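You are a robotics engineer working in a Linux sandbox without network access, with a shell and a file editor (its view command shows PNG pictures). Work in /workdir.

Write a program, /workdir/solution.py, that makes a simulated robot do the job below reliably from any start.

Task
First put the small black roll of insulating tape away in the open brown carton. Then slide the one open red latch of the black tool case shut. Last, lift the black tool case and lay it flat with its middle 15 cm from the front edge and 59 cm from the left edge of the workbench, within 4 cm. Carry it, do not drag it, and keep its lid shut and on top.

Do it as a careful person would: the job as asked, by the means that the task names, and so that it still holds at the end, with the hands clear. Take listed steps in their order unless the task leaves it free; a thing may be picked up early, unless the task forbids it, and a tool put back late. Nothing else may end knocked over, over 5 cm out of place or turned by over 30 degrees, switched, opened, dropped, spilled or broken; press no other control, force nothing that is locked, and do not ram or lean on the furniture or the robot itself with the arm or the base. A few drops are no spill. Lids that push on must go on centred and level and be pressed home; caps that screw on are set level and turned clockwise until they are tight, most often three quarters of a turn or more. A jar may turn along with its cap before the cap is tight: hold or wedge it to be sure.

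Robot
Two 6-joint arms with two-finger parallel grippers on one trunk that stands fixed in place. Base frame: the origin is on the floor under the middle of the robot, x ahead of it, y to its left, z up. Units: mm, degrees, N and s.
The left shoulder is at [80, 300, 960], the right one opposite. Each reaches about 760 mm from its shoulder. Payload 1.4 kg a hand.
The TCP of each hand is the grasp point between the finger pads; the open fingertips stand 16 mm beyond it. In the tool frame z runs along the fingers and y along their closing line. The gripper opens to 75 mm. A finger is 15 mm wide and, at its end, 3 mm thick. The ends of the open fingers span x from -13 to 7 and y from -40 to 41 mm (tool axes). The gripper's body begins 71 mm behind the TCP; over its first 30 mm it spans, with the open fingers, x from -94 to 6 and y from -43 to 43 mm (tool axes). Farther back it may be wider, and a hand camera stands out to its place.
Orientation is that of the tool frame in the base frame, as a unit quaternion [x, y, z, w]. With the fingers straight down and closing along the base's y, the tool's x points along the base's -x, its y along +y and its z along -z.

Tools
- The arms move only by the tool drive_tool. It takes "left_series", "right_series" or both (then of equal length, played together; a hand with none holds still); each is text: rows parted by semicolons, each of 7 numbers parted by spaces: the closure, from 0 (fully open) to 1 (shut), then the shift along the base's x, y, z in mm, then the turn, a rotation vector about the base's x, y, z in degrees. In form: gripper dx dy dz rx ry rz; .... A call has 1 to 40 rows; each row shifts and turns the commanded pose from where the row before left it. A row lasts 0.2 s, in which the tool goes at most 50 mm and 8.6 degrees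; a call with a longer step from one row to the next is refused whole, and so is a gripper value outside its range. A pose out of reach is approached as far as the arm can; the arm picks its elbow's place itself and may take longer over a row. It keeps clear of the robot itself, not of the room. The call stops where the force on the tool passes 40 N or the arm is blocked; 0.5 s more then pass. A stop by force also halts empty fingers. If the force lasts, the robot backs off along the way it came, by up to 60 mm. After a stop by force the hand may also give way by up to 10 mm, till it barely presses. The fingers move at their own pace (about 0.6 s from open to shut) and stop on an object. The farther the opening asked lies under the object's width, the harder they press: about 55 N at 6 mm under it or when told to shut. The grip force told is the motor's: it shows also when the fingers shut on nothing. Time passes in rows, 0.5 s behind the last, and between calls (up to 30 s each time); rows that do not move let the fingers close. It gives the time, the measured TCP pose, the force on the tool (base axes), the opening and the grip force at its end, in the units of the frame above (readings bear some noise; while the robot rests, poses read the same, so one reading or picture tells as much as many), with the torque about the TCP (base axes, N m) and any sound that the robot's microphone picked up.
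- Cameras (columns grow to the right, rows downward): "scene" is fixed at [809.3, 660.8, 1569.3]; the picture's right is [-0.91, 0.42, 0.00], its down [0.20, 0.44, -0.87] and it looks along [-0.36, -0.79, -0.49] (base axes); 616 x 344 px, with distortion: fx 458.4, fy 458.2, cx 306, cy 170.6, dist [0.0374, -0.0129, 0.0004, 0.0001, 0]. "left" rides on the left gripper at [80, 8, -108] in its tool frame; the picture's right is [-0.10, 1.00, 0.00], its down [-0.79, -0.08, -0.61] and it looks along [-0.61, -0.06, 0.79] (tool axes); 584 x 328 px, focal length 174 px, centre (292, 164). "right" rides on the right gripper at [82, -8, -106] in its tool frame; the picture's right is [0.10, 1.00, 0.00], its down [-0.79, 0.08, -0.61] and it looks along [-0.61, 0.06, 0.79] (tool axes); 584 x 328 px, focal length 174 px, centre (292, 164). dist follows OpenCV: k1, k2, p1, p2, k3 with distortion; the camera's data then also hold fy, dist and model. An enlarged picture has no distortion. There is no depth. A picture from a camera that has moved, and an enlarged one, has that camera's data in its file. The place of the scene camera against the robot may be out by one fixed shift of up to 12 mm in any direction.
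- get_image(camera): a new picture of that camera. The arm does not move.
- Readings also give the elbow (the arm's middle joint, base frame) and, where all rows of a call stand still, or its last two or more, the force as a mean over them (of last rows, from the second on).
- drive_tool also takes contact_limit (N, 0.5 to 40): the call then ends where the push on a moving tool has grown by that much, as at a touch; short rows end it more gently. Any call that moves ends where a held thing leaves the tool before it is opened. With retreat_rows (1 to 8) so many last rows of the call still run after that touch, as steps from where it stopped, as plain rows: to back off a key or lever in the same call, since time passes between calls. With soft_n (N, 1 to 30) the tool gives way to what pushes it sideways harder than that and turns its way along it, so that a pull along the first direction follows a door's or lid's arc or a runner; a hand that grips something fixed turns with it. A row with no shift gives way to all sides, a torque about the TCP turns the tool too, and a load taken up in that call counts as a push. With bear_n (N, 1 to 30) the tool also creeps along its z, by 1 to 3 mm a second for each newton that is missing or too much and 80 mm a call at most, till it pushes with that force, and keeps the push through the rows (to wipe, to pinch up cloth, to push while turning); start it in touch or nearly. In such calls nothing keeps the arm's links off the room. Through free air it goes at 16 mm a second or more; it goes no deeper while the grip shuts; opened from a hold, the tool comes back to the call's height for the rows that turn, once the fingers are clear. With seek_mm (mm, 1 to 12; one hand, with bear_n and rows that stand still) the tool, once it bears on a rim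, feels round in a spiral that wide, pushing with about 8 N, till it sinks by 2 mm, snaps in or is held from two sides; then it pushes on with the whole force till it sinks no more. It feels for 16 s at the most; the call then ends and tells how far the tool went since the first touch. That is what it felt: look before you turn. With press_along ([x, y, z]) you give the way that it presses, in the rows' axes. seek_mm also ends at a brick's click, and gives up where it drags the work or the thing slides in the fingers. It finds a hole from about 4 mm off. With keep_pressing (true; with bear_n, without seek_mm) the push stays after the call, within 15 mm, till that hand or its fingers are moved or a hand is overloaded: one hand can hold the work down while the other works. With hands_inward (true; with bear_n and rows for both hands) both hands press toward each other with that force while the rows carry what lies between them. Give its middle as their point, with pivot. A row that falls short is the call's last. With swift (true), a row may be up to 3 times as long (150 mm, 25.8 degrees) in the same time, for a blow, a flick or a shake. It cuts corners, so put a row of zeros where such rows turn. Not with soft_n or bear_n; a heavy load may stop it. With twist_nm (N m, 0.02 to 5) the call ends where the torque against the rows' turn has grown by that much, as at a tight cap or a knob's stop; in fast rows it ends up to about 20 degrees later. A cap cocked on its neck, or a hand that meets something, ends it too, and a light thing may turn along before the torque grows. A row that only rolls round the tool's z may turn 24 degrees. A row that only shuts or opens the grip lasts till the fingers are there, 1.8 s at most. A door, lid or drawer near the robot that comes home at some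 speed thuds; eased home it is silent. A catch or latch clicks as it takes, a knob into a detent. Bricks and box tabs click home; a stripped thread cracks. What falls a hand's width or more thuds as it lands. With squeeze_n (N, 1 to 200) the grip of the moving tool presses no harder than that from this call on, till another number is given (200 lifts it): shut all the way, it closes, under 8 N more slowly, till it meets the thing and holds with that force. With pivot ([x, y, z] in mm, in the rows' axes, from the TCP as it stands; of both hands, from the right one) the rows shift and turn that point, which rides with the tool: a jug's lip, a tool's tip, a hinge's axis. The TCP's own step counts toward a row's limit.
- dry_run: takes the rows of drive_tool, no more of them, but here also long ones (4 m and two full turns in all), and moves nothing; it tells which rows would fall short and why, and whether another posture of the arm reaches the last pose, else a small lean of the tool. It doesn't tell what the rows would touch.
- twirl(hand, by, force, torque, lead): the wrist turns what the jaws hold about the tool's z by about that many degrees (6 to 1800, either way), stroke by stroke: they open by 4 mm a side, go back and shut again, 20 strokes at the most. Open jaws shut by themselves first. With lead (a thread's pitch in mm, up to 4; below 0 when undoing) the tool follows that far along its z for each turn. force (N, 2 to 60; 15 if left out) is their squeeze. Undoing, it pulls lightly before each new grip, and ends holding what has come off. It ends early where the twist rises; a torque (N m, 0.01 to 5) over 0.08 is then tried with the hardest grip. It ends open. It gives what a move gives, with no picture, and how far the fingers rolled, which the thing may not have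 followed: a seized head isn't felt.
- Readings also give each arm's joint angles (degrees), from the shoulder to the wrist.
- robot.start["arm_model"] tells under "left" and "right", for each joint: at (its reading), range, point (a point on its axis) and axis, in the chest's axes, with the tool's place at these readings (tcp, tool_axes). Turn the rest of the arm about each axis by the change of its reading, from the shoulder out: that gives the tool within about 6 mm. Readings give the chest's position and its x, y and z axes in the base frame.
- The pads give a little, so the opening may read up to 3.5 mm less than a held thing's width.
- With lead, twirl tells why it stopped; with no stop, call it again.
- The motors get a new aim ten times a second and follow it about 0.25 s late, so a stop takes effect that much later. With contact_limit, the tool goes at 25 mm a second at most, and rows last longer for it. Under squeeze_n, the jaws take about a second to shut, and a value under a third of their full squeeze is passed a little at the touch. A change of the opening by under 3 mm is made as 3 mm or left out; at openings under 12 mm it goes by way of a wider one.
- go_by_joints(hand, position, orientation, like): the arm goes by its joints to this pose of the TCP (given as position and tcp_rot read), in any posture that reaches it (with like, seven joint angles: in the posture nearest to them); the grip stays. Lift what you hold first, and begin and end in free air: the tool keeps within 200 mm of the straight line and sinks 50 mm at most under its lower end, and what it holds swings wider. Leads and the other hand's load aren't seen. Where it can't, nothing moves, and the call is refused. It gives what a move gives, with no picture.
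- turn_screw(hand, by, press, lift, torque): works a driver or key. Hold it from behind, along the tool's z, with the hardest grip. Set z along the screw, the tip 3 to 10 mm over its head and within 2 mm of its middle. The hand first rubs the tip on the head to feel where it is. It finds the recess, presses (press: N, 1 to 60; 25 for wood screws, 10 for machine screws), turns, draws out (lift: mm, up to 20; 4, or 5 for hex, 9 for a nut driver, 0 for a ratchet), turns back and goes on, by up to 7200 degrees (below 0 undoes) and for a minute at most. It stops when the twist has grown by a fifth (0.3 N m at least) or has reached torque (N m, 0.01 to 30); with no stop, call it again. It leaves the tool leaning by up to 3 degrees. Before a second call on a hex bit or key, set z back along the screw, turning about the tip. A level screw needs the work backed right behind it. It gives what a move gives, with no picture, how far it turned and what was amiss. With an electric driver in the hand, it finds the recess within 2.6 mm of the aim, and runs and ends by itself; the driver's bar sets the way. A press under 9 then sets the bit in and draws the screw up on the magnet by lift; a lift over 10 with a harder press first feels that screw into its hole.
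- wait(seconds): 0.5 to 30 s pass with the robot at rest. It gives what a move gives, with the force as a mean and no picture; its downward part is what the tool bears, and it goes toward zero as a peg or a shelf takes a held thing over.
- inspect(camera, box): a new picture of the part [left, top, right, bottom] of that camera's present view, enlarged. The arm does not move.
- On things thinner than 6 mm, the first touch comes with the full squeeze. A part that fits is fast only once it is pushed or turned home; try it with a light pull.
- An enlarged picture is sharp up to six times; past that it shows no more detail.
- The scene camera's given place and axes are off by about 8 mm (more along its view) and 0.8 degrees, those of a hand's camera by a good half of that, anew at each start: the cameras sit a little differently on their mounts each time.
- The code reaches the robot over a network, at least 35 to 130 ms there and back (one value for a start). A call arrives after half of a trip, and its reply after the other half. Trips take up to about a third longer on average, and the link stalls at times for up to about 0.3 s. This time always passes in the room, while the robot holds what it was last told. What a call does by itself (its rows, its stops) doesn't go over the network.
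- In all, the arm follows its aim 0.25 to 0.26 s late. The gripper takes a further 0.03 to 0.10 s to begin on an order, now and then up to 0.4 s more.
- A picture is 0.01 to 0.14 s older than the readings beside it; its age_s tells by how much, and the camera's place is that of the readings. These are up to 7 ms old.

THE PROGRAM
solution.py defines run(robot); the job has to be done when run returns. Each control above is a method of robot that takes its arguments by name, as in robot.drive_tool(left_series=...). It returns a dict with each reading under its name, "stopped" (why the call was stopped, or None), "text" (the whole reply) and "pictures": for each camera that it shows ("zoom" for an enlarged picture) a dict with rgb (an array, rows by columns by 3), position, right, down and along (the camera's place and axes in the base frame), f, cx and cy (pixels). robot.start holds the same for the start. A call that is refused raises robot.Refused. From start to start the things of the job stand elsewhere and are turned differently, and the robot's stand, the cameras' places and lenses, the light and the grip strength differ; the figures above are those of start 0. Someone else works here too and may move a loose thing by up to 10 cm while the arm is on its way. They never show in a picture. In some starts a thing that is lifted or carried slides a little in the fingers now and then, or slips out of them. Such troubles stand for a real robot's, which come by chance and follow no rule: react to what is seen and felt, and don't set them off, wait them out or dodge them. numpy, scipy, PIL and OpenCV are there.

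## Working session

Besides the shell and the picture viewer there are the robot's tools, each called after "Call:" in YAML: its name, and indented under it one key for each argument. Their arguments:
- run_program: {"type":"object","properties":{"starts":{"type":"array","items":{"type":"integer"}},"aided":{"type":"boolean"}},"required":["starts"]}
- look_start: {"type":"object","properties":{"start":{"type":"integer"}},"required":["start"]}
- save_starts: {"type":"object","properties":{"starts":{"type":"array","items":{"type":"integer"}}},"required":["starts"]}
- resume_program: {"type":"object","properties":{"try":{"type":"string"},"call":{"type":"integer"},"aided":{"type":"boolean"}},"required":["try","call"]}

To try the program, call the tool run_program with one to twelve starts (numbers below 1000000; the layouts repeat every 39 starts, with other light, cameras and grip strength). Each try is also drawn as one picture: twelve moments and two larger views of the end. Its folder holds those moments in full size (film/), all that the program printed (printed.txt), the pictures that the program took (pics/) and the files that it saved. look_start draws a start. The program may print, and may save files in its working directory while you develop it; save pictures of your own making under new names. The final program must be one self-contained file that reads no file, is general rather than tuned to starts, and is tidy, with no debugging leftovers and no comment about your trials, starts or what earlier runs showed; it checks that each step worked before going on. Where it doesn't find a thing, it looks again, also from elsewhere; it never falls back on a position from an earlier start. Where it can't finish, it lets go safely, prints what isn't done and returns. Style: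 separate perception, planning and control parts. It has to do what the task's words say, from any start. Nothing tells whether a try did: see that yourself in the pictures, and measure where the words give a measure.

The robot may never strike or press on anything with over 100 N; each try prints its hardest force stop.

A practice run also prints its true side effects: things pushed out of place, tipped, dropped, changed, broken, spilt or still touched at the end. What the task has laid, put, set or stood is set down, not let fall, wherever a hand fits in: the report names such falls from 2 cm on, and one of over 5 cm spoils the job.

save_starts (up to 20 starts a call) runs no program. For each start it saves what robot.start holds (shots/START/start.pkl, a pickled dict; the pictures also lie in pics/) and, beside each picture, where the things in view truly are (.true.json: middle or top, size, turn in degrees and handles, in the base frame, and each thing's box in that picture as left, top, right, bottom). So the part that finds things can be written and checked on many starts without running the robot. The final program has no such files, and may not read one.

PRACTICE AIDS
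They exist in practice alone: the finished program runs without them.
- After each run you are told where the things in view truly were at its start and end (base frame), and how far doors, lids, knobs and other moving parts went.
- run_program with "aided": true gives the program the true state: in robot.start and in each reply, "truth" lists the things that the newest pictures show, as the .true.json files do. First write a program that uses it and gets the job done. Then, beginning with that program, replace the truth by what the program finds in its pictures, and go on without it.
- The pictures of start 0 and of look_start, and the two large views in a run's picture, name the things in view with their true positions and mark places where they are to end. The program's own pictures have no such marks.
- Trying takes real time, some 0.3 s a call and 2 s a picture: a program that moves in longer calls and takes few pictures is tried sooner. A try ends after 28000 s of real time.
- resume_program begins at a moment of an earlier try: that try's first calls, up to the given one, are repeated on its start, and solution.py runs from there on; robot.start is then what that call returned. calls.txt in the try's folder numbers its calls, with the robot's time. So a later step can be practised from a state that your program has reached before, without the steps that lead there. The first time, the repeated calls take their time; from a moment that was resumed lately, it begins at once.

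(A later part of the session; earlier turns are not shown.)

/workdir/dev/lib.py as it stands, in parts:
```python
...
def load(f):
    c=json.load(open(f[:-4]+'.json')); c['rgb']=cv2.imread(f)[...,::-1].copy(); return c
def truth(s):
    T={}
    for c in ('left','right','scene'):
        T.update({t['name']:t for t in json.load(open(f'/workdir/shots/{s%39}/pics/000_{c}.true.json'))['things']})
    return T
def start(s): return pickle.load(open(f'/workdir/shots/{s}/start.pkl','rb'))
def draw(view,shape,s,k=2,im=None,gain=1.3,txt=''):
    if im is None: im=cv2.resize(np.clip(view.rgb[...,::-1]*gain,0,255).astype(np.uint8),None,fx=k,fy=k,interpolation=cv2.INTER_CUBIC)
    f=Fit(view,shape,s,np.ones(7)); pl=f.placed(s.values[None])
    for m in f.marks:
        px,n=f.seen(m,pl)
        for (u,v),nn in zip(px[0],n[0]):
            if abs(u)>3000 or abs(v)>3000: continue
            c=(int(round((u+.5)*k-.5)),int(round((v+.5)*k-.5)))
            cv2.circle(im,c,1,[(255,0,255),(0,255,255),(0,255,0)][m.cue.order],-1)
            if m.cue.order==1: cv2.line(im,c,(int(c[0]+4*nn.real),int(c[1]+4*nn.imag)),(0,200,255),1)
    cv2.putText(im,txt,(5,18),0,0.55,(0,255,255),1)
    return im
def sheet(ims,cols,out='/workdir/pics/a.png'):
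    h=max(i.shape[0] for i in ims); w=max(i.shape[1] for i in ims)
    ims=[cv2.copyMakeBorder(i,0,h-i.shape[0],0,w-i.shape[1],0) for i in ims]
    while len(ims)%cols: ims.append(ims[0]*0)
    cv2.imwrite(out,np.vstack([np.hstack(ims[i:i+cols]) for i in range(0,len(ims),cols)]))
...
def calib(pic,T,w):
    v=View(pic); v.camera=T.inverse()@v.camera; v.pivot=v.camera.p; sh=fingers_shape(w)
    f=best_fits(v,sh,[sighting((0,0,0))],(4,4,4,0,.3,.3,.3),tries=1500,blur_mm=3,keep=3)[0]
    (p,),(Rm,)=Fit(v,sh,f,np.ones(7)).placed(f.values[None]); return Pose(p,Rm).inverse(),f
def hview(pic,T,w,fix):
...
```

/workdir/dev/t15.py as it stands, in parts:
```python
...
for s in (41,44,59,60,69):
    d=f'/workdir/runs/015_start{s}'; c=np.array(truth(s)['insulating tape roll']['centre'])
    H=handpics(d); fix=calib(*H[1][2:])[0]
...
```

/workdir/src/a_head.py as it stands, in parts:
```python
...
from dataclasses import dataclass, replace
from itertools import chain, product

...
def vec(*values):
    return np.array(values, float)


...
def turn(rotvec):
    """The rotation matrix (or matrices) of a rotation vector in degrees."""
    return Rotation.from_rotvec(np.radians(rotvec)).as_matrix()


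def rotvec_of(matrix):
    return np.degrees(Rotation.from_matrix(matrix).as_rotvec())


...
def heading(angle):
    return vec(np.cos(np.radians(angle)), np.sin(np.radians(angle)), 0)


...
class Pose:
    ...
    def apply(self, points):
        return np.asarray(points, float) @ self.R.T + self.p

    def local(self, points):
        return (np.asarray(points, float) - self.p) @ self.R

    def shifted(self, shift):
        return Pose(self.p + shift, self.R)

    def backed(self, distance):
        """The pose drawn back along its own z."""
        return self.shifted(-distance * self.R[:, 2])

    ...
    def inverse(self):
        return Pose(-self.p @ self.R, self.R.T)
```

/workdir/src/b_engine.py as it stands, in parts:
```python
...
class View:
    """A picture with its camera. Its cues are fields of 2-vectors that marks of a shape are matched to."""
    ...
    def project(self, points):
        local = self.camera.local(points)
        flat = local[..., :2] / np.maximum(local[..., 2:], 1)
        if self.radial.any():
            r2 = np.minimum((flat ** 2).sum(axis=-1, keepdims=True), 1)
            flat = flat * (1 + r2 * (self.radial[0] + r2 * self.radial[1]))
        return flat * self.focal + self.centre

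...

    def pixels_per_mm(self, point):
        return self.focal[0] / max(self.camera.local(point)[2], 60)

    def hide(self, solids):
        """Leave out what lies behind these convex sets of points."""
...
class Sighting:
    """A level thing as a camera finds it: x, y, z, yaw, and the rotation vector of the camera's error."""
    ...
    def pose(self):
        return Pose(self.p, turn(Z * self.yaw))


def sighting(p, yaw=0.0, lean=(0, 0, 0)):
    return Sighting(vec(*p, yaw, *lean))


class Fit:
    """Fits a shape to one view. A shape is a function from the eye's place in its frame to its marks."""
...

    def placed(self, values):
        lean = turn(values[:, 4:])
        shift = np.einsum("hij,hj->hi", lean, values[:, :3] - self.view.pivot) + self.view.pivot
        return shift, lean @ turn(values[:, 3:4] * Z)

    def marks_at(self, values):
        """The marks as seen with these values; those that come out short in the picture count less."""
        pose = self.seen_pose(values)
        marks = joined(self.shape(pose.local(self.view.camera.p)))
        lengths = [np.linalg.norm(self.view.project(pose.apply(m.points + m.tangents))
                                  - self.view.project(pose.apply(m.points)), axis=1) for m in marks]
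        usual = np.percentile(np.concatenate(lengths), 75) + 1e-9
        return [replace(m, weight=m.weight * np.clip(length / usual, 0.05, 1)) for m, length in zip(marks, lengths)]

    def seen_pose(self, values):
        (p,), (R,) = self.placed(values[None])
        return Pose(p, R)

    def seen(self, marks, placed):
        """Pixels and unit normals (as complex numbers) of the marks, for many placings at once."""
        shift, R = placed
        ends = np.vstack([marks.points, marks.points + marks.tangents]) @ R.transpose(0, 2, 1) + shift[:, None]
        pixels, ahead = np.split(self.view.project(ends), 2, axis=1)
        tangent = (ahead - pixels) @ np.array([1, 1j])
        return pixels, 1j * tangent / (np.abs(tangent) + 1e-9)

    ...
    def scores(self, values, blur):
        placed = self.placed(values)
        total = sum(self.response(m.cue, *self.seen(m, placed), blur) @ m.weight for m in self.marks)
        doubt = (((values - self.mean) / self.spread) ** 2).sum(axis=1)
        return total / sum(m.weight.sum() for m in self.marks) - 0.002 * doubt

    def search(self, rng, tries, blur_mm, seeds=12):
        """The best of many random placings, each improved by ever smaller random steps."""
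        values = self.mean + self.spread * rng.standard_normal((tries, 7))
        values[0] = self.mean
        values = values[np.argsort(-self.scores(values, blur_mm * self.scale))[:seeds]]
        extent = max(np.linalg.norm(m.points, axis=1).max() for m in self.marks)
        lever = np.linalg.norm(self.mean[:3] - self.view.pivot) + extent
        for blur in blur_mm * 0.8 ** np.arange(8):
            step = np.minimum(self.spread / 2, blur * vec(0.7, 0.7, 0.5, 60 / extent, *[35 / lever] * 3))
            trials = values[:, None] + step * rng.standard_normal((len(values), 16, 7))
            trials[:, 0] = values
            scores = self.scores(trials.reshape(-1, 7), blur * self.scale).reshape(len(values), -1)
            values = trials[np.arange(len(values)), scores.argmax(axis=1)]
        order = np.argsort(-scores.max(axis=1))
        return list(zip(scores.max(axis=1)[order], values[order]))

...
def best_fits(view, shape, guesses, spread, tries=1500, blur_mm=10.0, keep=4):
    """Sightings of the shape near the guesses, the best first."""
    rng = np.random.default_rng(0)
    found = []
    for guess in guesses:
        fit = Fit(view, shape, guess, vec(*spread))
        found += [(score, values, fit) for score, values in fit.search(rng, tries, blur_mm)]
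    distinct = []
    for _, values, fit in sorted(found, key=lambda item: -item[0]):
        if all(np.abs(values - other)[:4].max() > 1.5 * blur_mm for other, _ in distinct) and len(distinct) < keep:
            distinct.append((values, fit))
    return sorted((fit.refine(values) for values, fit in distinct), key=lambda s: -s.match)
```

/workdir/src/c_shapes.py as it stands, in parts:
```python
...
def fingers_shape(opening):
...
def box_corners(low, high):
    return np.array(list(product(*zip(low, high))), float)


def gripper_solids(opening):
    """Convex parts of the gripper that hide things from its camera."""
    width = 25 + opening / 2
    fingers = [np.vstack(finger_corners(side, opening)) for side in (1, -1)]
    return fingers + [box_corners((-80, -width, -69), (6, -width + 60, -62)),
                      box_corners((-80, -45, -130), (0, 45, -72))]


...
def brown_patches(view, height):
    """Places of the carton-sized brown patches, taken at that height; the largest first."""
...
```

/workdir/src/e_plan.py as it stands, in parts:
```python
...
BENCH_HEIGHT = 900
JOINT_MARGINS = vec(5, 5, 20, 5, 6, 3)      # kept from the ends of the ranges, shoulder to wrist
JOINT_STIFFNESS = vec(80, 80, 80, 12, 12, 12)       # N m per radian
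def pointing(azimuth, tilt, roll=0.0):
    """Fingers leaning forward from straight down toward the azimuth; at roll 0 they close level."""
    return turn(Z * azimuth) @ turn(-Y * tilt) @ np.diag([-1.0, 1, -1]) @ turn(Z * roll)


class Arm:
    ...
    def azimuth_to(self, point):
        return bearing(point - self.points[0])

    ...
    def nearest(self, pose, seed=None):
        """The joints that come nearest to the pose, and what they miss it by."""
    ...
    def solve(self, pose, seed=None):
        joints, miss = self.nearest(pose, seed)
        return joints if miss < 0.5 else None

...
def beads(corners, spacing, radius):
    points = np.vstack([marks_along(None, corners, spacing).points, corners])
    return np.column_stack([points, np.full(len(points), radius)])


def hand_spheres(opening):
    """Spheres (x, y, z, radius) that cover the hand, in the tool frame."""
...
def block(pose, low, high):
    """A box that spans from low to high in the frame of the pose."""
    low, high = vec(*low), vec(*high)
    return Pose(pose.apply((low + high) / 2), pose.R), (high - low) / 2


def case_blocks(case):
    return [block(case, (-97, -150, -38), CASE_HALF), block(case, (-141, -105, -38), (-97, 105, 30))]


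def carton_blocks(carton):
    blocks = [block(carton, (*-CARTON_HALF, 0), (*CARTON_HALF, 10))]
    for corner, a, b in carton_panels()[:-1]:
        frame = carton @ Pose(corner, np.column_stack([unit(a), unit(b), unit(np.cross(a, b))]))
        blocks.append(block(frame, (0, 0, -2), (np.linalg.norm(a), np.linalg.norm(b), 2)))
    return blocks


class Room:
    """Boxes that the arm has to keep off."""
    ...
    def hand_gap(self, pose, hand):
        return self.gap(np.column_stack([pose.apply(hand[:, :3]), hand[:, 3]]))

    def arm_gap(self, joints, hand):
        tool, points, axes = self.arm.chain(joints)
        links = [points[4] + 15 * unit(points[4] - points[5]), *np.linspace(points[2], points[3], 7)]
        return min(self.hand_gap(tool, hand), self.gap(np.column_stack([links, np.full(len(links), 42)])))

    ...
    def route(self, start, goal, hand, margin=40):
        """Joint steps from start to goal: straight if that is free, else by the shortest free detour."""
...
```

```bash
cd /workdir; cat > src/d_cameras.py <<'E'
# ======================================================================================================
# Perception: the cameras
# ======================================================================================================
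@dataclass(frozen=True)
class Kind:
    name: str
    shape: callable
    half: tuple             # of a box round it
    least_match: float
    blur: float


CASE = Kind("tool case", case_shape, (140, 150, 38), 0.17, 10)
CARTON = Kind("carton", carton_shape, (80, 80, 110), 0.17, 8)
TAPE = Kind("tape", tape_shape, (28, 28, 16), 0.42, 5)
BENCH_CORNER = Kind("workbench's corner", bench_corner_shape, (200, 250, 10), 0.3, 10)


class Camera:
    """A camera that stands still."""
    lean_doubt = 0.3

    def __init__(self, robot, name):
        self.robot, self.name = robot, name
        self.lens = View(robot.start["pictures"][name])

    def picture(self, points=None):
        """A new picture, enlarged round the points where they fill only a part of it."""
        if points is not None:
            pixels = np.clip(self.lens.project(points), 0, self.lens.size)
            share = max((np.ptp(pixels, axis=0) / self.lens.size).max(), 1 / 6)
            if share < 0.85:
                size = share * self.lens.size
                low = np.clip((pixels.min(axis=0) + pixels.max(axis=0) - size) / 2, 0, self.lens.size - size)
                box = [int(edge) for edge in (*low, *(low + size))]
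                return self.robot.inspect(camera=self.name, box=box)["pictures"]["zoom"]
        return self.robot.get_image(camera=self.name)["pictures"][self.name]

    def view(self, points=None):
        return View(self.picture(points))

    def view_of(self, kind, place, doubt):
        reach = vec(*kind.half) + 1.5 * doubt * vec(1, 1, 0.3)
        return self.view(place + box_corners(-reach, reach))


class HandCamera(Camera):
    """A camera on a hand. Its true place on the hand is found from where it sees the fingers."""
    lean_doubt = 2.5

    def __init__(self, robot, hand):
        super().__init__(robot, hand.side)
        self.hand = hand
        self.given_mount = self.mount = hand.pose.inverse() @ self.lens.camera
        self.mount_match = 0.0
        self.calibrate(robot.start["pictures"][self.name])

    def calibrate(self, picture=None):
        view, shape = View(picture or self.picture()), fingers_shape(self.hand.opening)
        view.camera, view.pivot = self.given_mount, self.given_mount.p
        best = best_fits(view, shape, [sighting((0, 0, 0))], (4, 4, 4, 0, 0.3, 0.3, 0.3), blur_mm=3)[0]
        if best.match > self.mount_match:
            self.mount, self.mount_match = view.seen_pose(best.values).inverse() @ self.given_mount, best.match

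    def view(self, points=None):
        self.lens.camera = self.hand.pose @ self.mount
        view = View(self.picture(points))
        tool = view.camera @ self.given_mount.inverse()
        view.camera, view.pivot = tool @ self.mount, tool.p
        view.hide([tool.apply(solid) for solid in gripper_solids(self.hand.opening)])
        return view


def find(view, kind, guesses, spread, tries=3000):
    """The best sighting near the guesses, or None. Spread: across, in height, in yaw and in lean."""
    across, height, yaw, lean = spread
    best = best_fits(view, kind.shape, guesses, (across, across, height, yaw, lean, lean, lean), tries, kind.blur)[0]
    return best if best.match >= kind.least_match else None


E
python3 - <<'E'
import re
p='/workdir/src/b_engine.py'; s=open(p).read()
s=s.replace('''    def pixels_per_mm(self, point):''','''    def placed(self, values):
        """Origins and axes at which things appear, for rows of a Sighting's values."""
        lean = turn(values[:, 4:])
        origins = np.einsum("hij,hj->hi", lean, values[:, :3] - self.pivot) + self.pivot
        return origins, lean @ turn(values[:, 3:4] * Z)

    def seen_pose(self, values):
        (p,), (R,) = self.placed(values[None])
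        return Pose(p, R)

    def pixels_per_mm(self, point):''')
s=s.replace('''    def placed(self, values):
        lean = turn(values[:, 4:])
        shift = np.einsum("hij,hj->hi", lean, values[:, :3] - self.view.pivot) + self.view.pivot
        return shift, lean @ turn(values[:, 3:4] * Z)

''','')
s=s.replace('''    def seen_pose(self, values):
        (p,), (R,) = self.placed(values[None])
        return Pose(p, R)

    def seen(self''','''    def seen(self''')
s=s.replace('pose = self.seen_pose(values)','pose = self.view.seen_pose(values)').replace('placed = self.placed(','placed = self.view.placed(')
s=s.replace('''        return Pose(self.p, turn(Z * self.yaw))
''','''        return Pose(self.p, turn(Z * self.yaw))

    def as_read(self, pose):
        """What the hand that saw this has to read in order to truly stand at the pose."""
        return Pose(pose.p, turn(self.lean) @ pose.R)
''')
open(p,'w').write(s)
p='/workdir/dev/lib.py'; s=open(p).read()
s=s.replace('pl=f.placed(','pl=view.placed(').replace('(p,),(Rm,)=Fit(v,sh,f,np.ones(7)).placed(f.values[None])','(p,),(Rm,)=v.placed(f.values[None])')
open(p,'w').write(s)
p='/workdir/src/e_plan.py'; s=open(p).read()
s=s.replace('JOINT_MARGINS = vec(5, 5, 20, 5, 6, 3)','JOINT_MARGINS = vec(5, 5, 18, 4, 6, 3)')
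s=s.replace('''    return [block(case, (-97, -150, -38), CASE_HALF), block(case, (-141, -105, -38), (-97, 105, 30))]''',
'''    ears = [block(case, (-141, low, -38), (-83, low + 53, 30)) for low in (-105, 52)]
    return [block(case, (-83, -150, -38), CASE_HALF), block(case, (-141, -52, -12), (-117, 52, 12)), *ears]''')
s+='''
    def reach(self, pose, hand, least_gap):
        """The joints for the pose, if it can be taken with that gap."""
        joints = self.arm.solve(pose)
        return joints if joints is not None and self.arm_gap(joints, hand) >= least_gap else None


def bench_blocks(corner):
    """The bench, and the strip along its back where loose things may lie."""
    frame = Pose(corner, np.eye(3))
    return [block(frame, (0, -1700, -60), (660, 0, 0)), block(frame, (250, -420, 0), (660, 0, 46))]


def behind_tips(hand):
    return hand[hand[:, 2] < -20]


# ======================================================================================================
# Planning: where to look from, and how to hold and place the tape
# ======================================================================================================
OPEN_HAND = hand_spheres(FULL_OPENING)
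WALL_OPENING, RELEASE_OPENING = 30, 23
NEST = vec(-2, -16, 24 + TAPE_HALF_HEIGHT)      # in the carton: the tape's middle when it rests on the spacers
ENTRY_SWINGS = (11, 7.5, 4, 0)                  # the shoulder's lift on the way down into the carton


def look_postures(room, target, distance):
    """Joints from which the hand's camera sees the target clear of the fingers, from three sides."""
    in_tool = vec(80 - 0.21 * distance, 0, -108 + 0.98 * distance)
    for swing in (0, 25, -25):
        turns = (pointing(room.arm.azimuth_to(target) + swing, tilt) for tilt in range(10, 70, 5))
        postures = (room.reach(Pose(target - R @ in_tool, R), OPEN_HAND, 40) for R in turns)
        yield from islice((joints for joints in postures if joints is not None), 1)


def outside_grip(azimuth, tilt):
    """The hand round the tape, from the tape's middle."""
    R = pointing(azimuth, tilt)
    return Pose(3 * Z - 8 * R[:, 2], R)


def wall_grip(azimuth, tilt, side):
    """The hand with one finger in the tape's hole, from the tape's middle."""
    R = pointing(azimuth, tilt)
    tips = 16 * heading(azimuth + 90 * side) + (6 * np.sin(np.radians(tilt)) - 3) * Z
    return Pose(tips - 16 * R[:, 2], R)


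def grip_in_reach(room, tape, grips, hand):
    """The first of the grips that the arm reaches with some room to spare, or else the one with most room."""
    options = []
    for grip in grips:
        pose = tape.as_read(grip.shifted(tape.p))
        joints = room.arm.solve(pose.shifted(8 * heading(room.arm.azimuth_to(pose.p)) + 8 * Z))
        if joints is not None:
            options.append((room.hand_gap(grip.shifted(tape.p), behind_tips(hand)), grip))
            if options[-1][0] > 10:
                break
    gap, grip = max(options, key=lambda option: option[0], default=(-1, None))
    return grip if gap > 0 else None


def holding_tape(hand, grip):
    """The hand's spheres with those of the tape that it holds."""
    ring = beads([16 * heading(angle) for angle in range(0, 361, 30)], 20, TAPE_HALF_HEIGHT + 1)
    return np.vstack([hand, np.column_stack([grip.local(ring[:, :3]), ring[:, 3]])])


@dataclass(frozen=True)
class Stowing:
    """A way of putting the tape in: the grip's side, and values for tilt, azimuth, slant (2), shift (2) and rise."""
    side: int
    values: np.ndarray

    @property
    def grip(self):
        return wall_grip(0, self.values[0], self.side)

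    def release_pose(self, carton, grip):
        _, azimuth, *slant, dx, dy, rise = self.values
        rise += TAPE_RADIUS * np.sin(np.radians(np.hypot(*slant)))
        return Pose(carton.pose.apply(NEST + vec(dx, dy, rise)), turn(vec(*slant, 0)) @ turn(Z * azimuth)) @ grip

    def entry(self, arm, carton, grip):
        """The joints on the way down to the release, and what they miss it by."""
        joints, miss = arm.nearest(carton.as_read(self.release_pose(carton, grip)))
        return [joints - vec(0, swing, 0, 0, 0, 0) for swing in ENTRY_SWINGS], miss


def plan_stowing(room, carton, earlier=None, grip=None):
    """The stowing that keeps the hand farthest from the carton, and that gap. A grip that is given is kept."""
    azimuth = room.arm.azimuth_to(carton.p)
    low, high = vec(5, azimuth - 120, -14, -14, -2, -3, 4), vec(42, azimuth + 120, 14, 14, 2, 3, 11)
    hand, true_turn = hand_spheres(RELEASE_OPENING), turn(-carton.lean)

    def gap(stowing):
        postures, miss = stowing.entry(room.arm, carton, grip or stowing.grip)
        poses = [room.arm.pose(joints) for joints in postures[1:]]
        return min(room.hand_gap(Pose(pose.p, true_turn @ pose.R), hand) for pose in poses) - 3 * miss

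    def worth(stowing):
        return min(gap(stowing), 15) - 0.2 * np.hypot(*stowing.values[2:4]) - 0.35 * stowing.values[6]

    def improved(stowing, steps):
        best = worth(stowing)
        for size in np.linspace(1, 0.15, steps):
            change = size * rng.standard_normal(7) * vec(0 if grip else 4, 10, 4, 4, 1.5, 2, 2)
            trial = Stowing(stowing.side, np.clip(stowing.values + change, low, high))
            if (value := worth(trial)) > best:
                best, stowing = value, trial
        return stowing

    rng = np.random.default_rng(0)
    if earlier is None:
        seeds = sorted((Stowing(side, values) for side in (1, -1) for values in rng.uniform(low, high, (60, 7))),
                       key=worth)
        earlier = max((improved(seed, 60) for seed in seeds[-4:]), key=worth)
    stowing = improved(earlier, 100)
    return stowing, gap(stowing)


'''
open(p,'w').write(s)
p='/workdir/src/a_head.py'; s=open(p).read()
s=s.replace('import chain, product','import chain, islice, product'); open(p,'w').write(s)
E
cat > src/g_control.py <<'E'
# ======================================================================================================
# Control
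# ======================================================================================================
FAST, SLOW = 36, 10         # mm a row; a row turns by a fifth as many degrees at the most
MOST_ROWS = 40


class Trouble(Exception):
    """A step did not go as planned."""


class Hand:
    """One arm with its gripper. The soft joints come to rest off the aim, so the aim is kept apart from the pose."""

    def __init__(self, robot, side):
        self.robot, self.side, self.arm = robot, side, Arm(robot.start, side)
        self.reading = robot.start
        self.aim, self.closure = self.pose, 0.0

    def read(self, name):
        return np.array(self.reading[f"{self.side}_{name}"], float)

    @property
    def pose(self):
        return Pose(self.read("position"), Rotation.from_quat(self.read("tcp_rot")).as_matrix())

    @property
    def joints(self):
        return self.read("joint angles")[self.arm.used]

    @property
    def opening(self):
        return float(self.read("gripper_width"))

    def drive(self, aims, speed=FAST, **options):
        """Lead the aim through these poses. Tells whether the arm went all the way."""
        rows = []
        for aim in aims:
            step = np.append(aim.p - self.aim.p, rotvec_of(aim.R @ self.aim.R.T))
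            count = int(max(np.linalg.norm(step[:3]), 5 * np.linalg.norm(step[3:])) / speed) + 1
            rows += [" ".join(f"{value:.3f}" for value in (self.closure, *step / count))] * count
            self.aim = aim
        for first in range(0, len(rows), MOST_ROWS):
            series = {f"{self.side}_series": "; ".join(rows[first:first + MOST_ROWS])}
            self.reading = self.robot.drive_tool(**series, **options)
            if self.reading["stopped"] or any("out of reach" in key for key in self.reading):
                self.aim = self.pose
                return False
        return True

    def aims_for(self, poses):
        """The aims that lie off these poses as the present aim lies off the present pose."""
        pose = self.pose
        return [Pose(target.p + self.aim.p - pose.p, target.R @ pose.R.T @ self.aim.R) for target in poses]

    def move(self, poses, speed=FAST, tolerance=8.0):
        """Go through the poses, and make up for what the joints leave of the last one."""
        for _ in range(4):
            if not self.drive(self.aims_for(poses), speed) and self.reading["stopped"]:
                return False
            poses = poses[-1:]
            miss = np.append(poses[0].p - self.pose.p, rotvec_of(poses[0].R @ self.pose.R.T))
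            if np.linalg.norm(miss) < tolerance:
                break
        return True

    def set_opening(self, opening, squeeze=200):
        self.closure = float(np.clip(1 - opening / FULL_OPENING, 0, 1))
        self.drive([self.aim] * 4, squeeze_n=squeeze)


E
cat > dev/t19.py <<'E'
exec(open('lib.py').read())
arm=Arm(start(0),'right'); O=[]
for s in range(int(sys.argv[1]),39,2):
    k=truth(s)['small carton']; carton=sighting((*k['centre'][:2],900),k['yaw']); t=time.time()
    room=Room(arm,carton_blocks(carton.pose)); st,g=plan_stowing(room,carton)
    O.append(f'{s}: g{g:.0f} {st.side} {np.round(st.values[[0,1,2,3,6]]).astype(int).tolist()}')
print(' | '.join(O),time.time()-t)
E
cd dev; export OMP_NUM_THREADS=1; python3 t19.py 0 & python3 t19.py 1; wait
```

```text
1: g13 1 [21, -8, 8, -6, 5] | 3: g15 1 [22, -18, 6, -8, 4] | 5: g16 1 [29, -19, 0, 0, 4] | 7: g16 1 [29, 22, 0, 0, 4] | 9: g15 1 [29, 22, 0, 0, 4] | 11: g11 -1 [34, 80, 0, -12, 4] | 13: g15 1 [23, -38, 7, -9, 5] | 15: g17 1 [31, 96, 0, 0, 4] | 17: g16 1 [26, 44, 0, 0, 4] | 19: g15 1 [39, -67, 14, -1, 4] | 21: g16 -1 [12, -4, 1, 0, 4] | 23: g19 1 [27, 105, 1, 0, 4] | 25: g16 -1 [13, -58, 8, -4, 7] | 27: g15 1 [36, 99, -2, 1, 4] | 29: g17 -1 [9, -10, 1, -2, 4] | 31: g13 -1 [12, -13, 6, -11, 10] | 33: g17 1 [26, 69, 0, 0, 4] | 35: g16 -1 [13, 24, 0, 0, 4] | 37: g16 -1 [12, -6, 1, 0, 4] 0.8653426170349121
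0: g16 -1 [16, 9, 3, 2, 5] | 2: g17 1 [30, -15, 0, 0, 4] | 4: g18 1 [31, -41, 0, 0, 4] | 6: g13 -1 [25, 39, -6, 2, 11] | 8: g10 1 [31, 95, 13, -5, 5] | 10: g15 1 [28, 66, 1, 0, 4] | 12: g18 1 [26, 61, 1, 0, 4] | 14: g15 1 [26, -51, 3, -5, 4] | 16: g16 1 [32, 80, 0, 0, 4] | 18: g15 1 [36, 103, 0, 1, 10] | 20: g16 1 [28, -56, 0, 0, 4] | 22: g18 1 [30, 93, 0, 0, 4] | 24: g16 1 [27, -35, 9, -6, 5] | 26: g15 1 [29, 47, 7, 8, 4] | 28: g19 1 [30, 40, 0, 0, 4] | 30: g16 1 [32, 115, 0, 0, 4] | 32: g16 1 [26, 89, 0, 0, 4] | 34: g17 -1 [13, -69, 0, 0, 4] | 36: g13 -1 [19, 39, -5, -7, 8] | 38: g16 1 [27, 62, 13, 7, 8] 1.7309908866882324
```

```bash
cd /workdir; cat > src/h_job.py <<'E'
# ======================================================================================================
# The job
# ======================================================================================================
TRAVEL_HEIGHT = 1030
SQUEEZE_TAPE = 25


class Workplace:
    """The robot, and what it has seen of the things."""

    def __init__(self, robot):
        self.hand, self.left = Hand(robot, "right"), Hand(robot, "left")
        self.eye, self.left_eye = HandCamera(robot, self.hand), HandCamera(robot, self.left)
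        self.scene = Camera(robot, "scene")
        self.scene_error = np.zeros(3)
        self.seen = {}

    def room(self):
        return Room(self.hand.arm, bench_blocks(self.corner) + case_blocks(self.seen[CASE].pose)
                    + carton_blocks(self.seen[CARTON].pose))

    def travel(self, joints, spheres=OPEN_HAND):
        path = self.room().route(self.hand.joints, joints, spheres)
        if path is None or not self.hand.move([self.hand.arm.pose(step) for step in path[1:]]):
            raise Trouble("the arm found no free way")

    def travel_to(self, pose, spheres=OPEN_HAND):
        self.travel(self.hand.arm.nearest(pose)[0], spheres)

    def survey(self):
        for hand in (self.hand, self.left):
            hand.move([hand.pose.shifted(Z * max(0, TRAVEL_HEIGHT - hand.pose.p[2]))])
        self.left.move([Pose(vec(342, 300, 1046), pointing(0, 20))])
        self.left_eye.calibrate()
        self.eye.calibrate()
        view = self.scene.view()
        case = find(view, CASE, [sighting((650, -350, 938), yaw) for yaw in range(-60, 61, 30)], (150, 3, 12, 0.3))
        case = find(self.scene.view_of(CASE, case.p, 20), CASE, [case], (15, 3, 3, 0.3))
        guesses = [sighting((*place[:2], BENCH_HEIGHT), yaw)
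                   for place in brown_patches(view, 950)[:3] for yaw in range(0, 360, 20)]
        carton = find(view, CARTON, guesses, (20, 3, 8, 0.3), 200)
        self.seen = {CASE: case, CARTON: carton}
        self.corner = vec(case.p[0] - 313, case.p[1] + 585, 900)
        self.travel(next(look_postures(self.room(), carton.p + 50 * Z, 290)))
        self.look(CARTON, (25, 8, 5, 2.5))
        self.travel(next(look_postures(self.room(), case.p + 38 * Z, 330)))
        self.look(CASE, (20, 5, 2, 2.5))
        self.scene_error = case.p - self.seen[CASE].p

    def look(self, kind, spread):
        guess = self.seen[kind]
        found = find(self.eye.view_of(kind, guess.p, spread[0]), kind, [guess], spread)
        self.seen[kind] = found or guess
        return found


def home_in(place, kind, grip, distances):
    for distance in distances:
        seen = place.seen[kind]
        place.hand.move([seen.as_read(grip.shifted(seen.p).backed(distance))], tolerance=4)
        place.look(kind, (8, 6, 0, 1.5))
    seen = place.seen[kind]
    place.hand.move([seen.as_read(grip.shifted(seen.p))], SLOW, 1.5)


def run(robot):
    place = Workplace(robot)
    hand = place.hand
    place.survey()
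    case = place.seen[CASE]
    guess = sighting(case.p + 46 * Z, 0, case.lean)
    tape = place.seen[TAPE] = find(place.eye.view_of(CASE, case.p, 0), TAPE, [guess], (70, 2, 0, 0.3), 5000)
    azimuth = hand.arm.azimuth_to(tape.p)
    grip = grip_in_reach(place.room(), tape, (outside_grip(azimuth, tilt) for tilt in range(30, 68, 2)), OPEN_HAND)
    place.travel_to(tape.as_read(grip.shifted(tape.p).backed(70)))
    home_in(place, TAPE, grip, (70, 30))
    snap(place)
    hand.set_opening(0, SQUEEZE_TAPE)
    hand.move([hand.pose.backed(30).shifted(20 * Z)], SLOW)
    snap(place)
    tilt = np.degrees(np.arccos(-grip.R[2, 2]))
    spot = place.corner + vec(85, -560, TAPE_HALF_HEIGHT)
    down = outside_grip(hand.arm.azimuth_to(spot), min(tilt, 46)).shifted(spot)
    place.travel_to(down.shifted(45 * Z), holding_tape(hand_spheres(50), grip))
    snap(place)
    hand.move([down.shifted(-6 * Z)], SLOW)
    snap(place)
    hand.set_opening(FULL_OPENING)
    hand.move([hand.pose.backed(20).shifted(50 * Z)])
    place.seen[TAPE] = sighting(spot, 0, place.seen[TAPE].lean)
    stowing, gap = plan_stowing(place.room(), place.seen[CARTON])
    print(stowing, gap)
    grip = wall_grip(hand.arm.azimuth_to(spot), stowing.values[0], stowing.side)
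    place.travel_to(grip.shifted(spot).backed(90))
    place.look(TAPE, (15, 6, 0, 2.5))
    hand.set_opening(WALL_OPENING)
    home_in(place, TAPE, grip, (50, 24))
    snap(place)
    hand.set_opening(0, SQUEEZE_TAPE)
    snap(place)
    hand.move([hand.pose.shifted(40 * Z)], SLOW)
    snap(place)
    grip = stowing.grip
    postures, _ = stowing.entry(hand.arm, place.seen[CARTON], grip)
    place.travel(postures[0], holding_tape(hand_spheres(14), grip))
    for stage in (1, 2, 3):
        place.look(CARTON, (10, 6, 3, 2))
        stowing, gap = plan_stowing(place.room(), place.seen[CARTON], stowing, grip)
        print(stowing, gap)
        postures, _ = stowing.entry(hand.arm, place.seen[CARTON], grip)
        hand.move([hand.arm.pose(postures[stage])], SLOW, 2)
    snap(place)
    hand.set_opening(RELEASE_OPENING)
    snap(place)
    hand.move([hand.arm.pose(joints) for joints in postures[-2::-1]], SLOW)
    snap(place)
E
cat > dev/hook.py <<'E'


# ---------------- development hook ----------------
import pickle
np.set_printoptions(suppress=True, precision=1, linewidth=200)
LOG = []; TRUTH = {}; STATE = {'calls': 0, 'verbose': VERBOSE}
class Spy:
    def __init__(s, robot): s._r = robot; s.start = robot.start; s.Refused = robot.Refused; s._t(robot.start)
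    def _t(s, r):
        for t in r.get('truth', []): TRUTH[t['name']] = t
    def __getattr__(s, n):
        f = getattr(s._r, n)
        def g(**k):
            r = f(**k); STATE['calls'] += 1; s._t(r)
            LOG.append(('call', STATE['calls'], n, k, {a: b for a, b in r.items() if a != 'pictures'}))
            if r.get('stopped') or any('reach' in a for a in r):
                print(' #%d' % STATE['calls'], (r.get('stopped') or 'out of reach')[:70], r.get('right_ft_force'))
            for a, b in r.items():
                if 'sound' in a or 'hear' in a or 'micro' in a: print(' #%d' % STATE['calls'], a, str(b)[:60])
            return r
        return g
NAMES = {'tool case': ('tool case', 19), 'carton': ('small carton', -34), 'tape': ('insulating tape roll', 0)}
_find = find
def find(view, kind, guesses, spread, tries=3000):
    f = _find(view, replace(kind, least_match=-9), guesses, spread, tries)
    t = TRUTH.get(NAMES.get(kind.name, ('', 0))[0])
    fields, view.fields = view.fields, {}
    light, rgb, clear = view.light, view.rgb, view.clear
    v = dict(camera=(view.camera.p, view.camera.R), focal=view.focal, centre=view.centre, radial=view.radial, pivot=view.pivot, rgb=rgb.astype(np.uint8), clear=clear > 0)
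    view.fields = fields
    LOG.append(('fit', STATE['calls'], kind.name, v, [g.values for g in guesses], spread, f.values, f.match, t))
    if STATE['verbose']:
        e = f.p - (vec(*t['centre']) + Z * NAMES[kind.name][1]) if t else f.p
        print(' #%d' % STATE['calls'], kind.name[:6], 'm%.2f' % f.match, np.round(e).astype(int).tolist(), 'y%.0f' % f.yaw, np.round(f.lean, 1).tolist())
    return f if f.match >= kind.least_match else None
def snap(place, r=70):
    h = place.hand
    place.scene.picture(h.pose.p + place.scene_error + box_corners(-vec(r, r, r / 2), vec(r, r, r / 2))); place.eye.picture()
    t = TRUTH.get('insulating tape roll', {})
    print(' #%d snap' % STATE['calls'], np.round(h.pose.p).astype(int).tolist(), 'w', h.opening, 'F', np.round(h.read('ft_force')).astype(int).tolist(), t.get('centre'), t.get('tilt'))
_run = run
def run(robot):
    try:
        _run(Spy(robot))
    finally:
        pickle.dump(LOG, open('log.pkl', 'wb'))
E
cat > dev/mk.sh <<'E'
#!/bin/bash
# mk.sh [0|1 verbose | final] [extra file]
cd /workdir
if [ "$1" = final ]; then cat src/[a-z]_*.py > solution.py; else (cat src/[a-z]_*.py $2; echo; echo "VERBOSE=${1:-1}"; cat dev/hook.py) > solution.py; fi
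python3 -m py_compile solution.py && wc -l solution.py
E
cat >> dev/lib.py <<'E'
def lastrun(s): return sorted(glob.glob(f'/workdir/runs/*_start{s}'))[-1]
def fits(d):
    out=[]
    for e in pickle.load(open(d+'/log.pkl','rb')):
        if e[0]!='fit': continue
        _,call,name,v,g,spread,val,m,t=e
        V=View(dict(rgb=v['rgb'],position=v['camera'][0],right=v['camera'][1][:,0],down=v['camera'][1][:,1],along=v['camera'][1][:,2],f=v['focal'][0],fy=v['focal'][1],cx=v['centre'][0],cy=v['centre'][1],dist=v['radial']),v['pivot'])
        V.clear=v['clear'].astype(np.float32)
        kind=[k for k in globals().values() if isinstance(k,Kind) and k.name==name][0]
        out.append(dict(call=call,kind=kind,view=V,guesses=[Sighting(x) for x in g],spread=spread,found=Sighting(val,m),truth=t))
    return out
E
cat > dev/sf.py <<'E'
# sf.py START calls(comma or a-b) [cols] [scale]: show fits / pictures of these calls
exec(open('/workdir/dev/lib.py').read())
d=lastrun(sys.argv[1]) if sys.argv[1].isdigit() else '/workdir/runs/'+sys.argv[1]
want=[]
for x in sys.argv[2].split(','):
    a=x.split('-'); want+=list(range(int(a[0]),int(a[-1])+1))
k=float(sys.argv[4]) if len(sys.argv)>4 else .8
F={f['call']:f for f in fits(d)}; ims=[]
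for c in want:
    if c in F: f=F[c]; ims.append(draw(f['view'],f['kind'].shape,f['found'],k,txt='%d %.2f'%(c,f['found'].match)))
    else:
        for p in glob.glob(f'{d}/pics/{c:03d}_*.png'):
            im=cv2.resize(cv2.convertScaleAbs(cv2.imread(p),alpha=1.3),None,fx=k,fy=k,interpolation=cv2.INTER_AREA if k<1 else cv2.INTER_CUBIC); cv2.putText(im,str(c),(5,18),0,.55,(0,255,255),1); ims.append(im)
sheet(ims,int(sys.argv[3]) if len(sys.argv)>3 else 3); print(len(ims))
E
dev/mk.sh 1
```

```text
1117 solution.py
```

Call:
run_program:
  starts: [39]
  aided: true

```text
start 39: the program crashed; ended at 24 s after 15 calls; force stops 0; side effects: none; picture: runs/016_start39/film.png
truly, at the start (base frame, mm): insulating tape roll middle [670.0, -420.0, 984.0], turned -90.0 degrees; small carton middle [441.0, 16.0, 934.0], turned -178.0 degrees; left case latch middle [561.0, -258.0, 938.0], slid to 26.0 (shut 0.0, open 26.0); tool case middle [663.0, -385.0, 919.0], turned -90.0 degrees; workbench top top [680.0, -660.0, 900.0], turned -90.0 degrees; cable scrap middle [622.0, 471.0, 904.0], turned -50.0 degrees; side carton flap middle [394.0, 15.0, 986.0], turned to 0.0 degrees (shut -130.0, open 80.0); back carton flap middle [443.0, -48.0, 1001.0], turned to -0.0 degrees (shut -100.0, open 104.0); right case latch middle [548.0, -489.0, 938.0], slid to 0.0 (shut 0.0, open 26.0); cable scrap middle [683.0, 490.0, 904.0], turned -90.0 degrees; tool case lid middle [665.0, -385.0, 962.0], turned to -0.0 degrees (shut 0.0, open 175.0); wired control panel middle [696.0, -83.0, 922.0], turned -90.0 degrees; flux pen middle [641.0, -601.0, 910.0], turned 138.0 degrees
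truly, at the end (base frame, mm): insulating tape roll middle [670.0, -420.0, 984.0], turned -90.0 degrees; small carton middle [441.0, 16.0, 934.0], turned -178.0 degrees; left case latch middle [561.0, -258.0, 938.0], slid to 26.0 (shut 0.0, open 26.0); tool case middle [663.0, -385.0, 919.0], turned -90.0 degrees; workbench top top [680.0, -660.0, 900.0], turned -90.0 degrees; tool case lid middle [665.0, -385.0, 962.0], turned to -0.0 degrees (shut 0.0, open 175.0); side carton flap middle [394.0, 15.0, 986.0], turned to 0.0 degrees (shut -130.0, open 80.0); brass spacer middle [443.0, 16.0, 914.0], turned -158.0 degrees; flux pen middle [641.0, -601.0, 910.0], turned 138.0 degrees; back carton flap middle [443.0, -48.0, 1001.0], turned to -0.0 degrees (shut -100.0, open 104.0); lamp upper arm middle [830.0, -391.0, 1316.0], turned to -0.0 degrees (shut -30.0, open 50.0); cable scrap middle [622.0, 471.0, 904.0], turned -50.0 degrees; cordless drill middle [800.0, -597.0, 1040.0], turned -123.0 degrees; flux pen cap middle [636.0, -633.0, 910.0], turned 99.0 degrees; drill trigger middle [808.0, -610.0, 1055.0], slid to -0.0 (shut 0.0, open 8.0); lamp lower arm middle [830.0, -117.0, 1137.0], turned to -0.0 degrees (shut -3.0, open 45.0)
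truly, parts that move: left case latch slides from 0 (shut) to 26 (open) mm: 26 at the start, 26 to 26 on the way, 26 at the end; side carton flap turns from -130 (shut) to 80 (open) degrees: 0 at the start, 0 to 0 on the way, 0 at the end; back carton flap turns from -100 (shut) to 104 (open) degrees: -0 at the start, -0 to -0 on the way, -0 at the end; right case latch slides from 0 (shut) to 26 (open) mm: 0 at the start, 0 to 0 on the way, 0 at the end; tool case lid turns from 0 (shut) to 175 (open) degrees: -0 at the start, -0 to -0 on the way, -0 at the end; lamp upper arm turns from -30 (shut) to 50 (open) degrees: -0 at the start, -0 to -0 on the way, -0 at the end; drill trigger slides from 0 (shut) to 8 (open) mm: -0 at the start, -0 to -0 on the way, -0 at the end; lamp lower arm turns from -3 (shut) to 45 (open) degrees: -0 at the start, -0 to -0 on the way, -0 at the end
 #2 out of reach [-3.0, -0.5, -2.1]
 #3 out of reach [-1.5, 0.3, -2.8]
 #4 out of reach [-2.5, 0.6, -1.9]
 #5 out of reach [-2.9, 0.6, -1.9]
 #9 tool c m0.34 [0, -12, 0] y0 [-0.2, 0.0, 0.0]
 #10 tool c m0.43 [1, -9, 0] y0 [-0.2, 0.2, 0.0]
 #10 carton m0.46 [-7, -1, 2] y182 [-0.2, -0.0, -0.0]
 #12 carton m0.41 [4, -4, -4] y181 [1.1, 3.3, -0.2]
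 #14 tool c m0.10 [31, -13, 5] y0 [-1.4, -0.6, -0.3]
 #15 tape m0.29 [-7, 6, -3] y0 [-0.1, 0.4, 0.0]
Traceback (most recent call last):
  File "solution.py", line 1115, in run
    _run(Spy(robot))
    ~~~~^^^^^^^^^^^^
  File "solution.py", line 1026, in run
    azimuth = hand.arm.azimuth_to(tape.p)
                                  ^^^^^^
AttributeError: 'NoneType' object has no attribute 'p'
```

```bash
cd /workdir; python3 dev/sf.py 39 7,12,14,15 2 1.2
```

```text
3
```

View /workdir/pics/a.png

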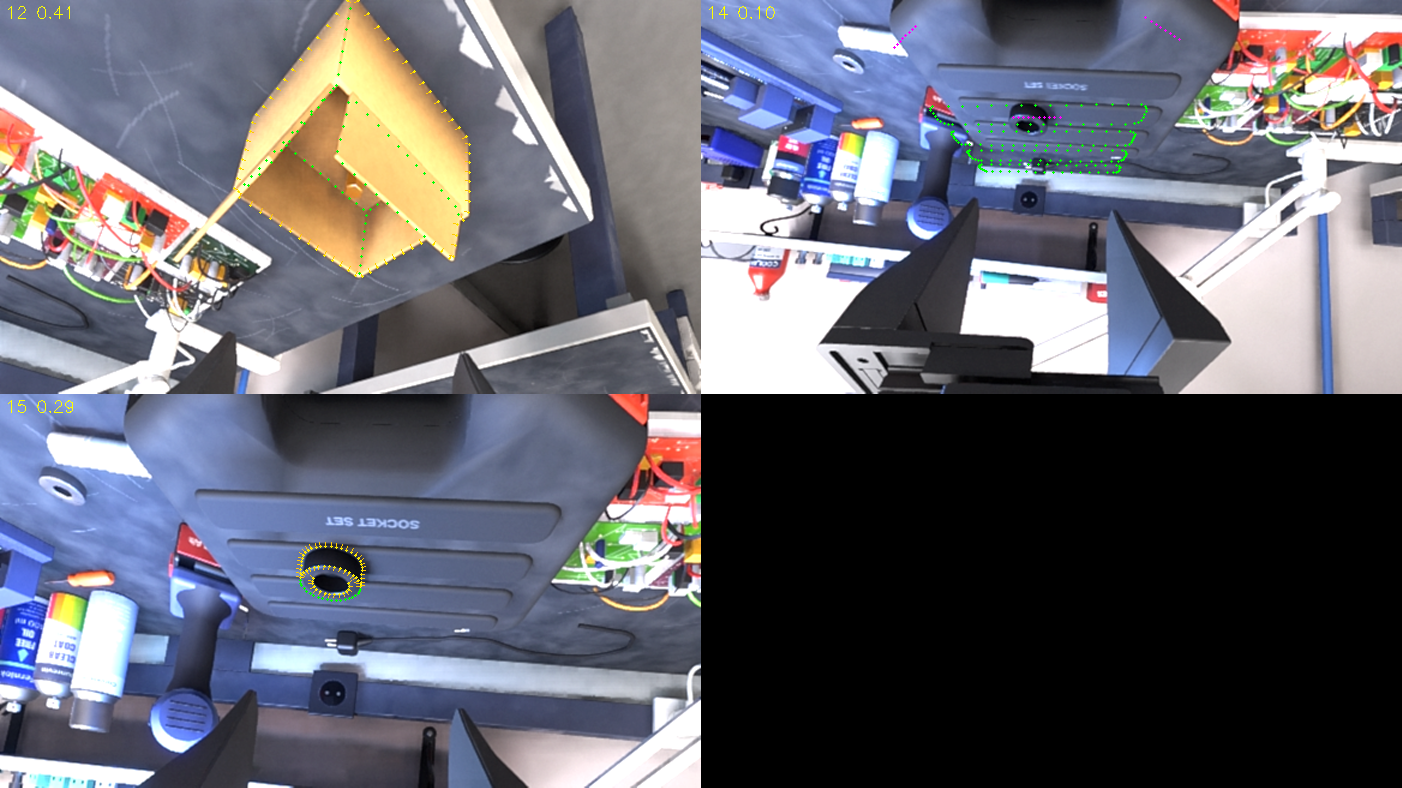

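```bash
cd /workdir/dev; cat > t20.py <<'E'
exec(open('lib.py').read())
F={f['call']:f for f in fits(lastrun(39))}
f=F[14]; v=f['view']; print(v.camera.p,v.pivot,np.degrees(np.arccos(-v.camera.R[2,2]))-38)
sp=(20,20,5,2,2.5,2.5,2.5)
for tries,blur in ((3000,10),(20000,10),(20000,6),(3000,6)):
    t=time.time(); B=best_fits(v,case_shape,f['guesses'],sp,tries,blur); print(tries,blur,[(b.values.round(1),round(b.match,2)) for b in B[:2]],time.time()-t)
B=best_fits(v,case_shape,[sighting((663,-385,938),0,(0,4,0))],(8,8,5,1,2,2,2),20000,5); print(B[0])
fit=Fit(v,case_shape,f['guesses'][0],vec(*sp)); print(fit.scale)
for b in (10,6,4,2): print(b,fit.scores(np.array([B[0].values,f['found'].values]),b*fit.scale)*100)
E
python3 t20.py
```

```text
[ 395.1 -351.6 1150.9] [ 523.  -367.7 1130.7] 43.63781024420686
3000 10 [(array([ 694.2, -397.9,  942.6,    0. ,   -1.4,   -0.6,   -0.3]), 0.1), (array([ 690.6, -397.1,  942.2,   -0.3,   -1.4,   -1. ,   -0.8]), 0.09)] 0.41362786293029785
20000 10 [(array([ 693.7, -398.8,  942.3,   -0.1,   -1.3,   -0.6,   -0.5]), 0.1), (array([ 692.6, -394.8,  944.1,    0.1,    2.2,    0.2,   -0.1]), 0.09)] 1.7053415775299072
20000 6 [(array([ 667.7, -386.6,  933.4,   -0.2,    1.9,    1.7,   -0.5]), 0.23), (array([ 692.3, -394.9,  944.1,    0.1,    2.2,    0.1,   -0.1]), 0.09)] 1.1299872398376465
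3000 6 [(array([ 668. , -387. ,  932.5,   -0.2,    2.1,    1.5,   -0.4]), 0.23), (array([ 666.9, -386.6,  934.1,   -0.3,    1.9,    1.7,   -0.5]), 0.22)] 0.22199797630310059
Sighting(values=array([ 666.9, -386.4,  936.4,   -0.1,    1.8,    2.3,   -0.8]), match=0.2253227200254512)
0.42153667834792946
10 [10.3 15.1]
6 [12.2 14.5]
4 [14.5 14. ]
2 [18.1 11.4]
```

```bash
cd /workdir; python3 - <<'E'
p='/workdir/src/b_engine.py'; s=open(p).read()
s=s.replace('def search(self, rng, tries, blur_mm, seeds=12):','def search(self, rng, tries, blur_mm, last_blur_mm, seeds=12):')
s=s.replace('for blur in blur_mm * 0.8 ** np.arange(8):','for blur in np.geomspace(blur_mm, last_blur_mm, 8):')
s=s.replace('''    for guess in guesses:
        fit = Fit(view, shape, guess, vec(*spread))
        found += [(score, values, fit) for score, values in fit.search(rng, tries, blur_mm)]''','''    for guess in guesses:
        fit = Fit(view, shape, guess, vec(*spread))
        for count, blur in ((tries, blur_mm), (2 * tries, blur_mm / 2)):
            found += [(score, values, fit) for score, values in fit.search(rng, count, blur, blur_mm / 5)]''')
open(p,'w').write(s)
p='/workdir/src/h_job.py'; s=open(p).read()
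s=s.replace('TRAVEL_HEIGHT = 1030','TRAVEL_HEIGHT = 1000').replace('case.p + 38 * Z, 330','case.p + vec(-35, 0, 38), 320')
s=s.replace("(70, 2, 0, 0.3), 5000)","(70, 4, 0, 0.5), 5000)")
open(p,'w').write(s)
E
dev/mk.sh 1
```

```text
1118 solution.py
```

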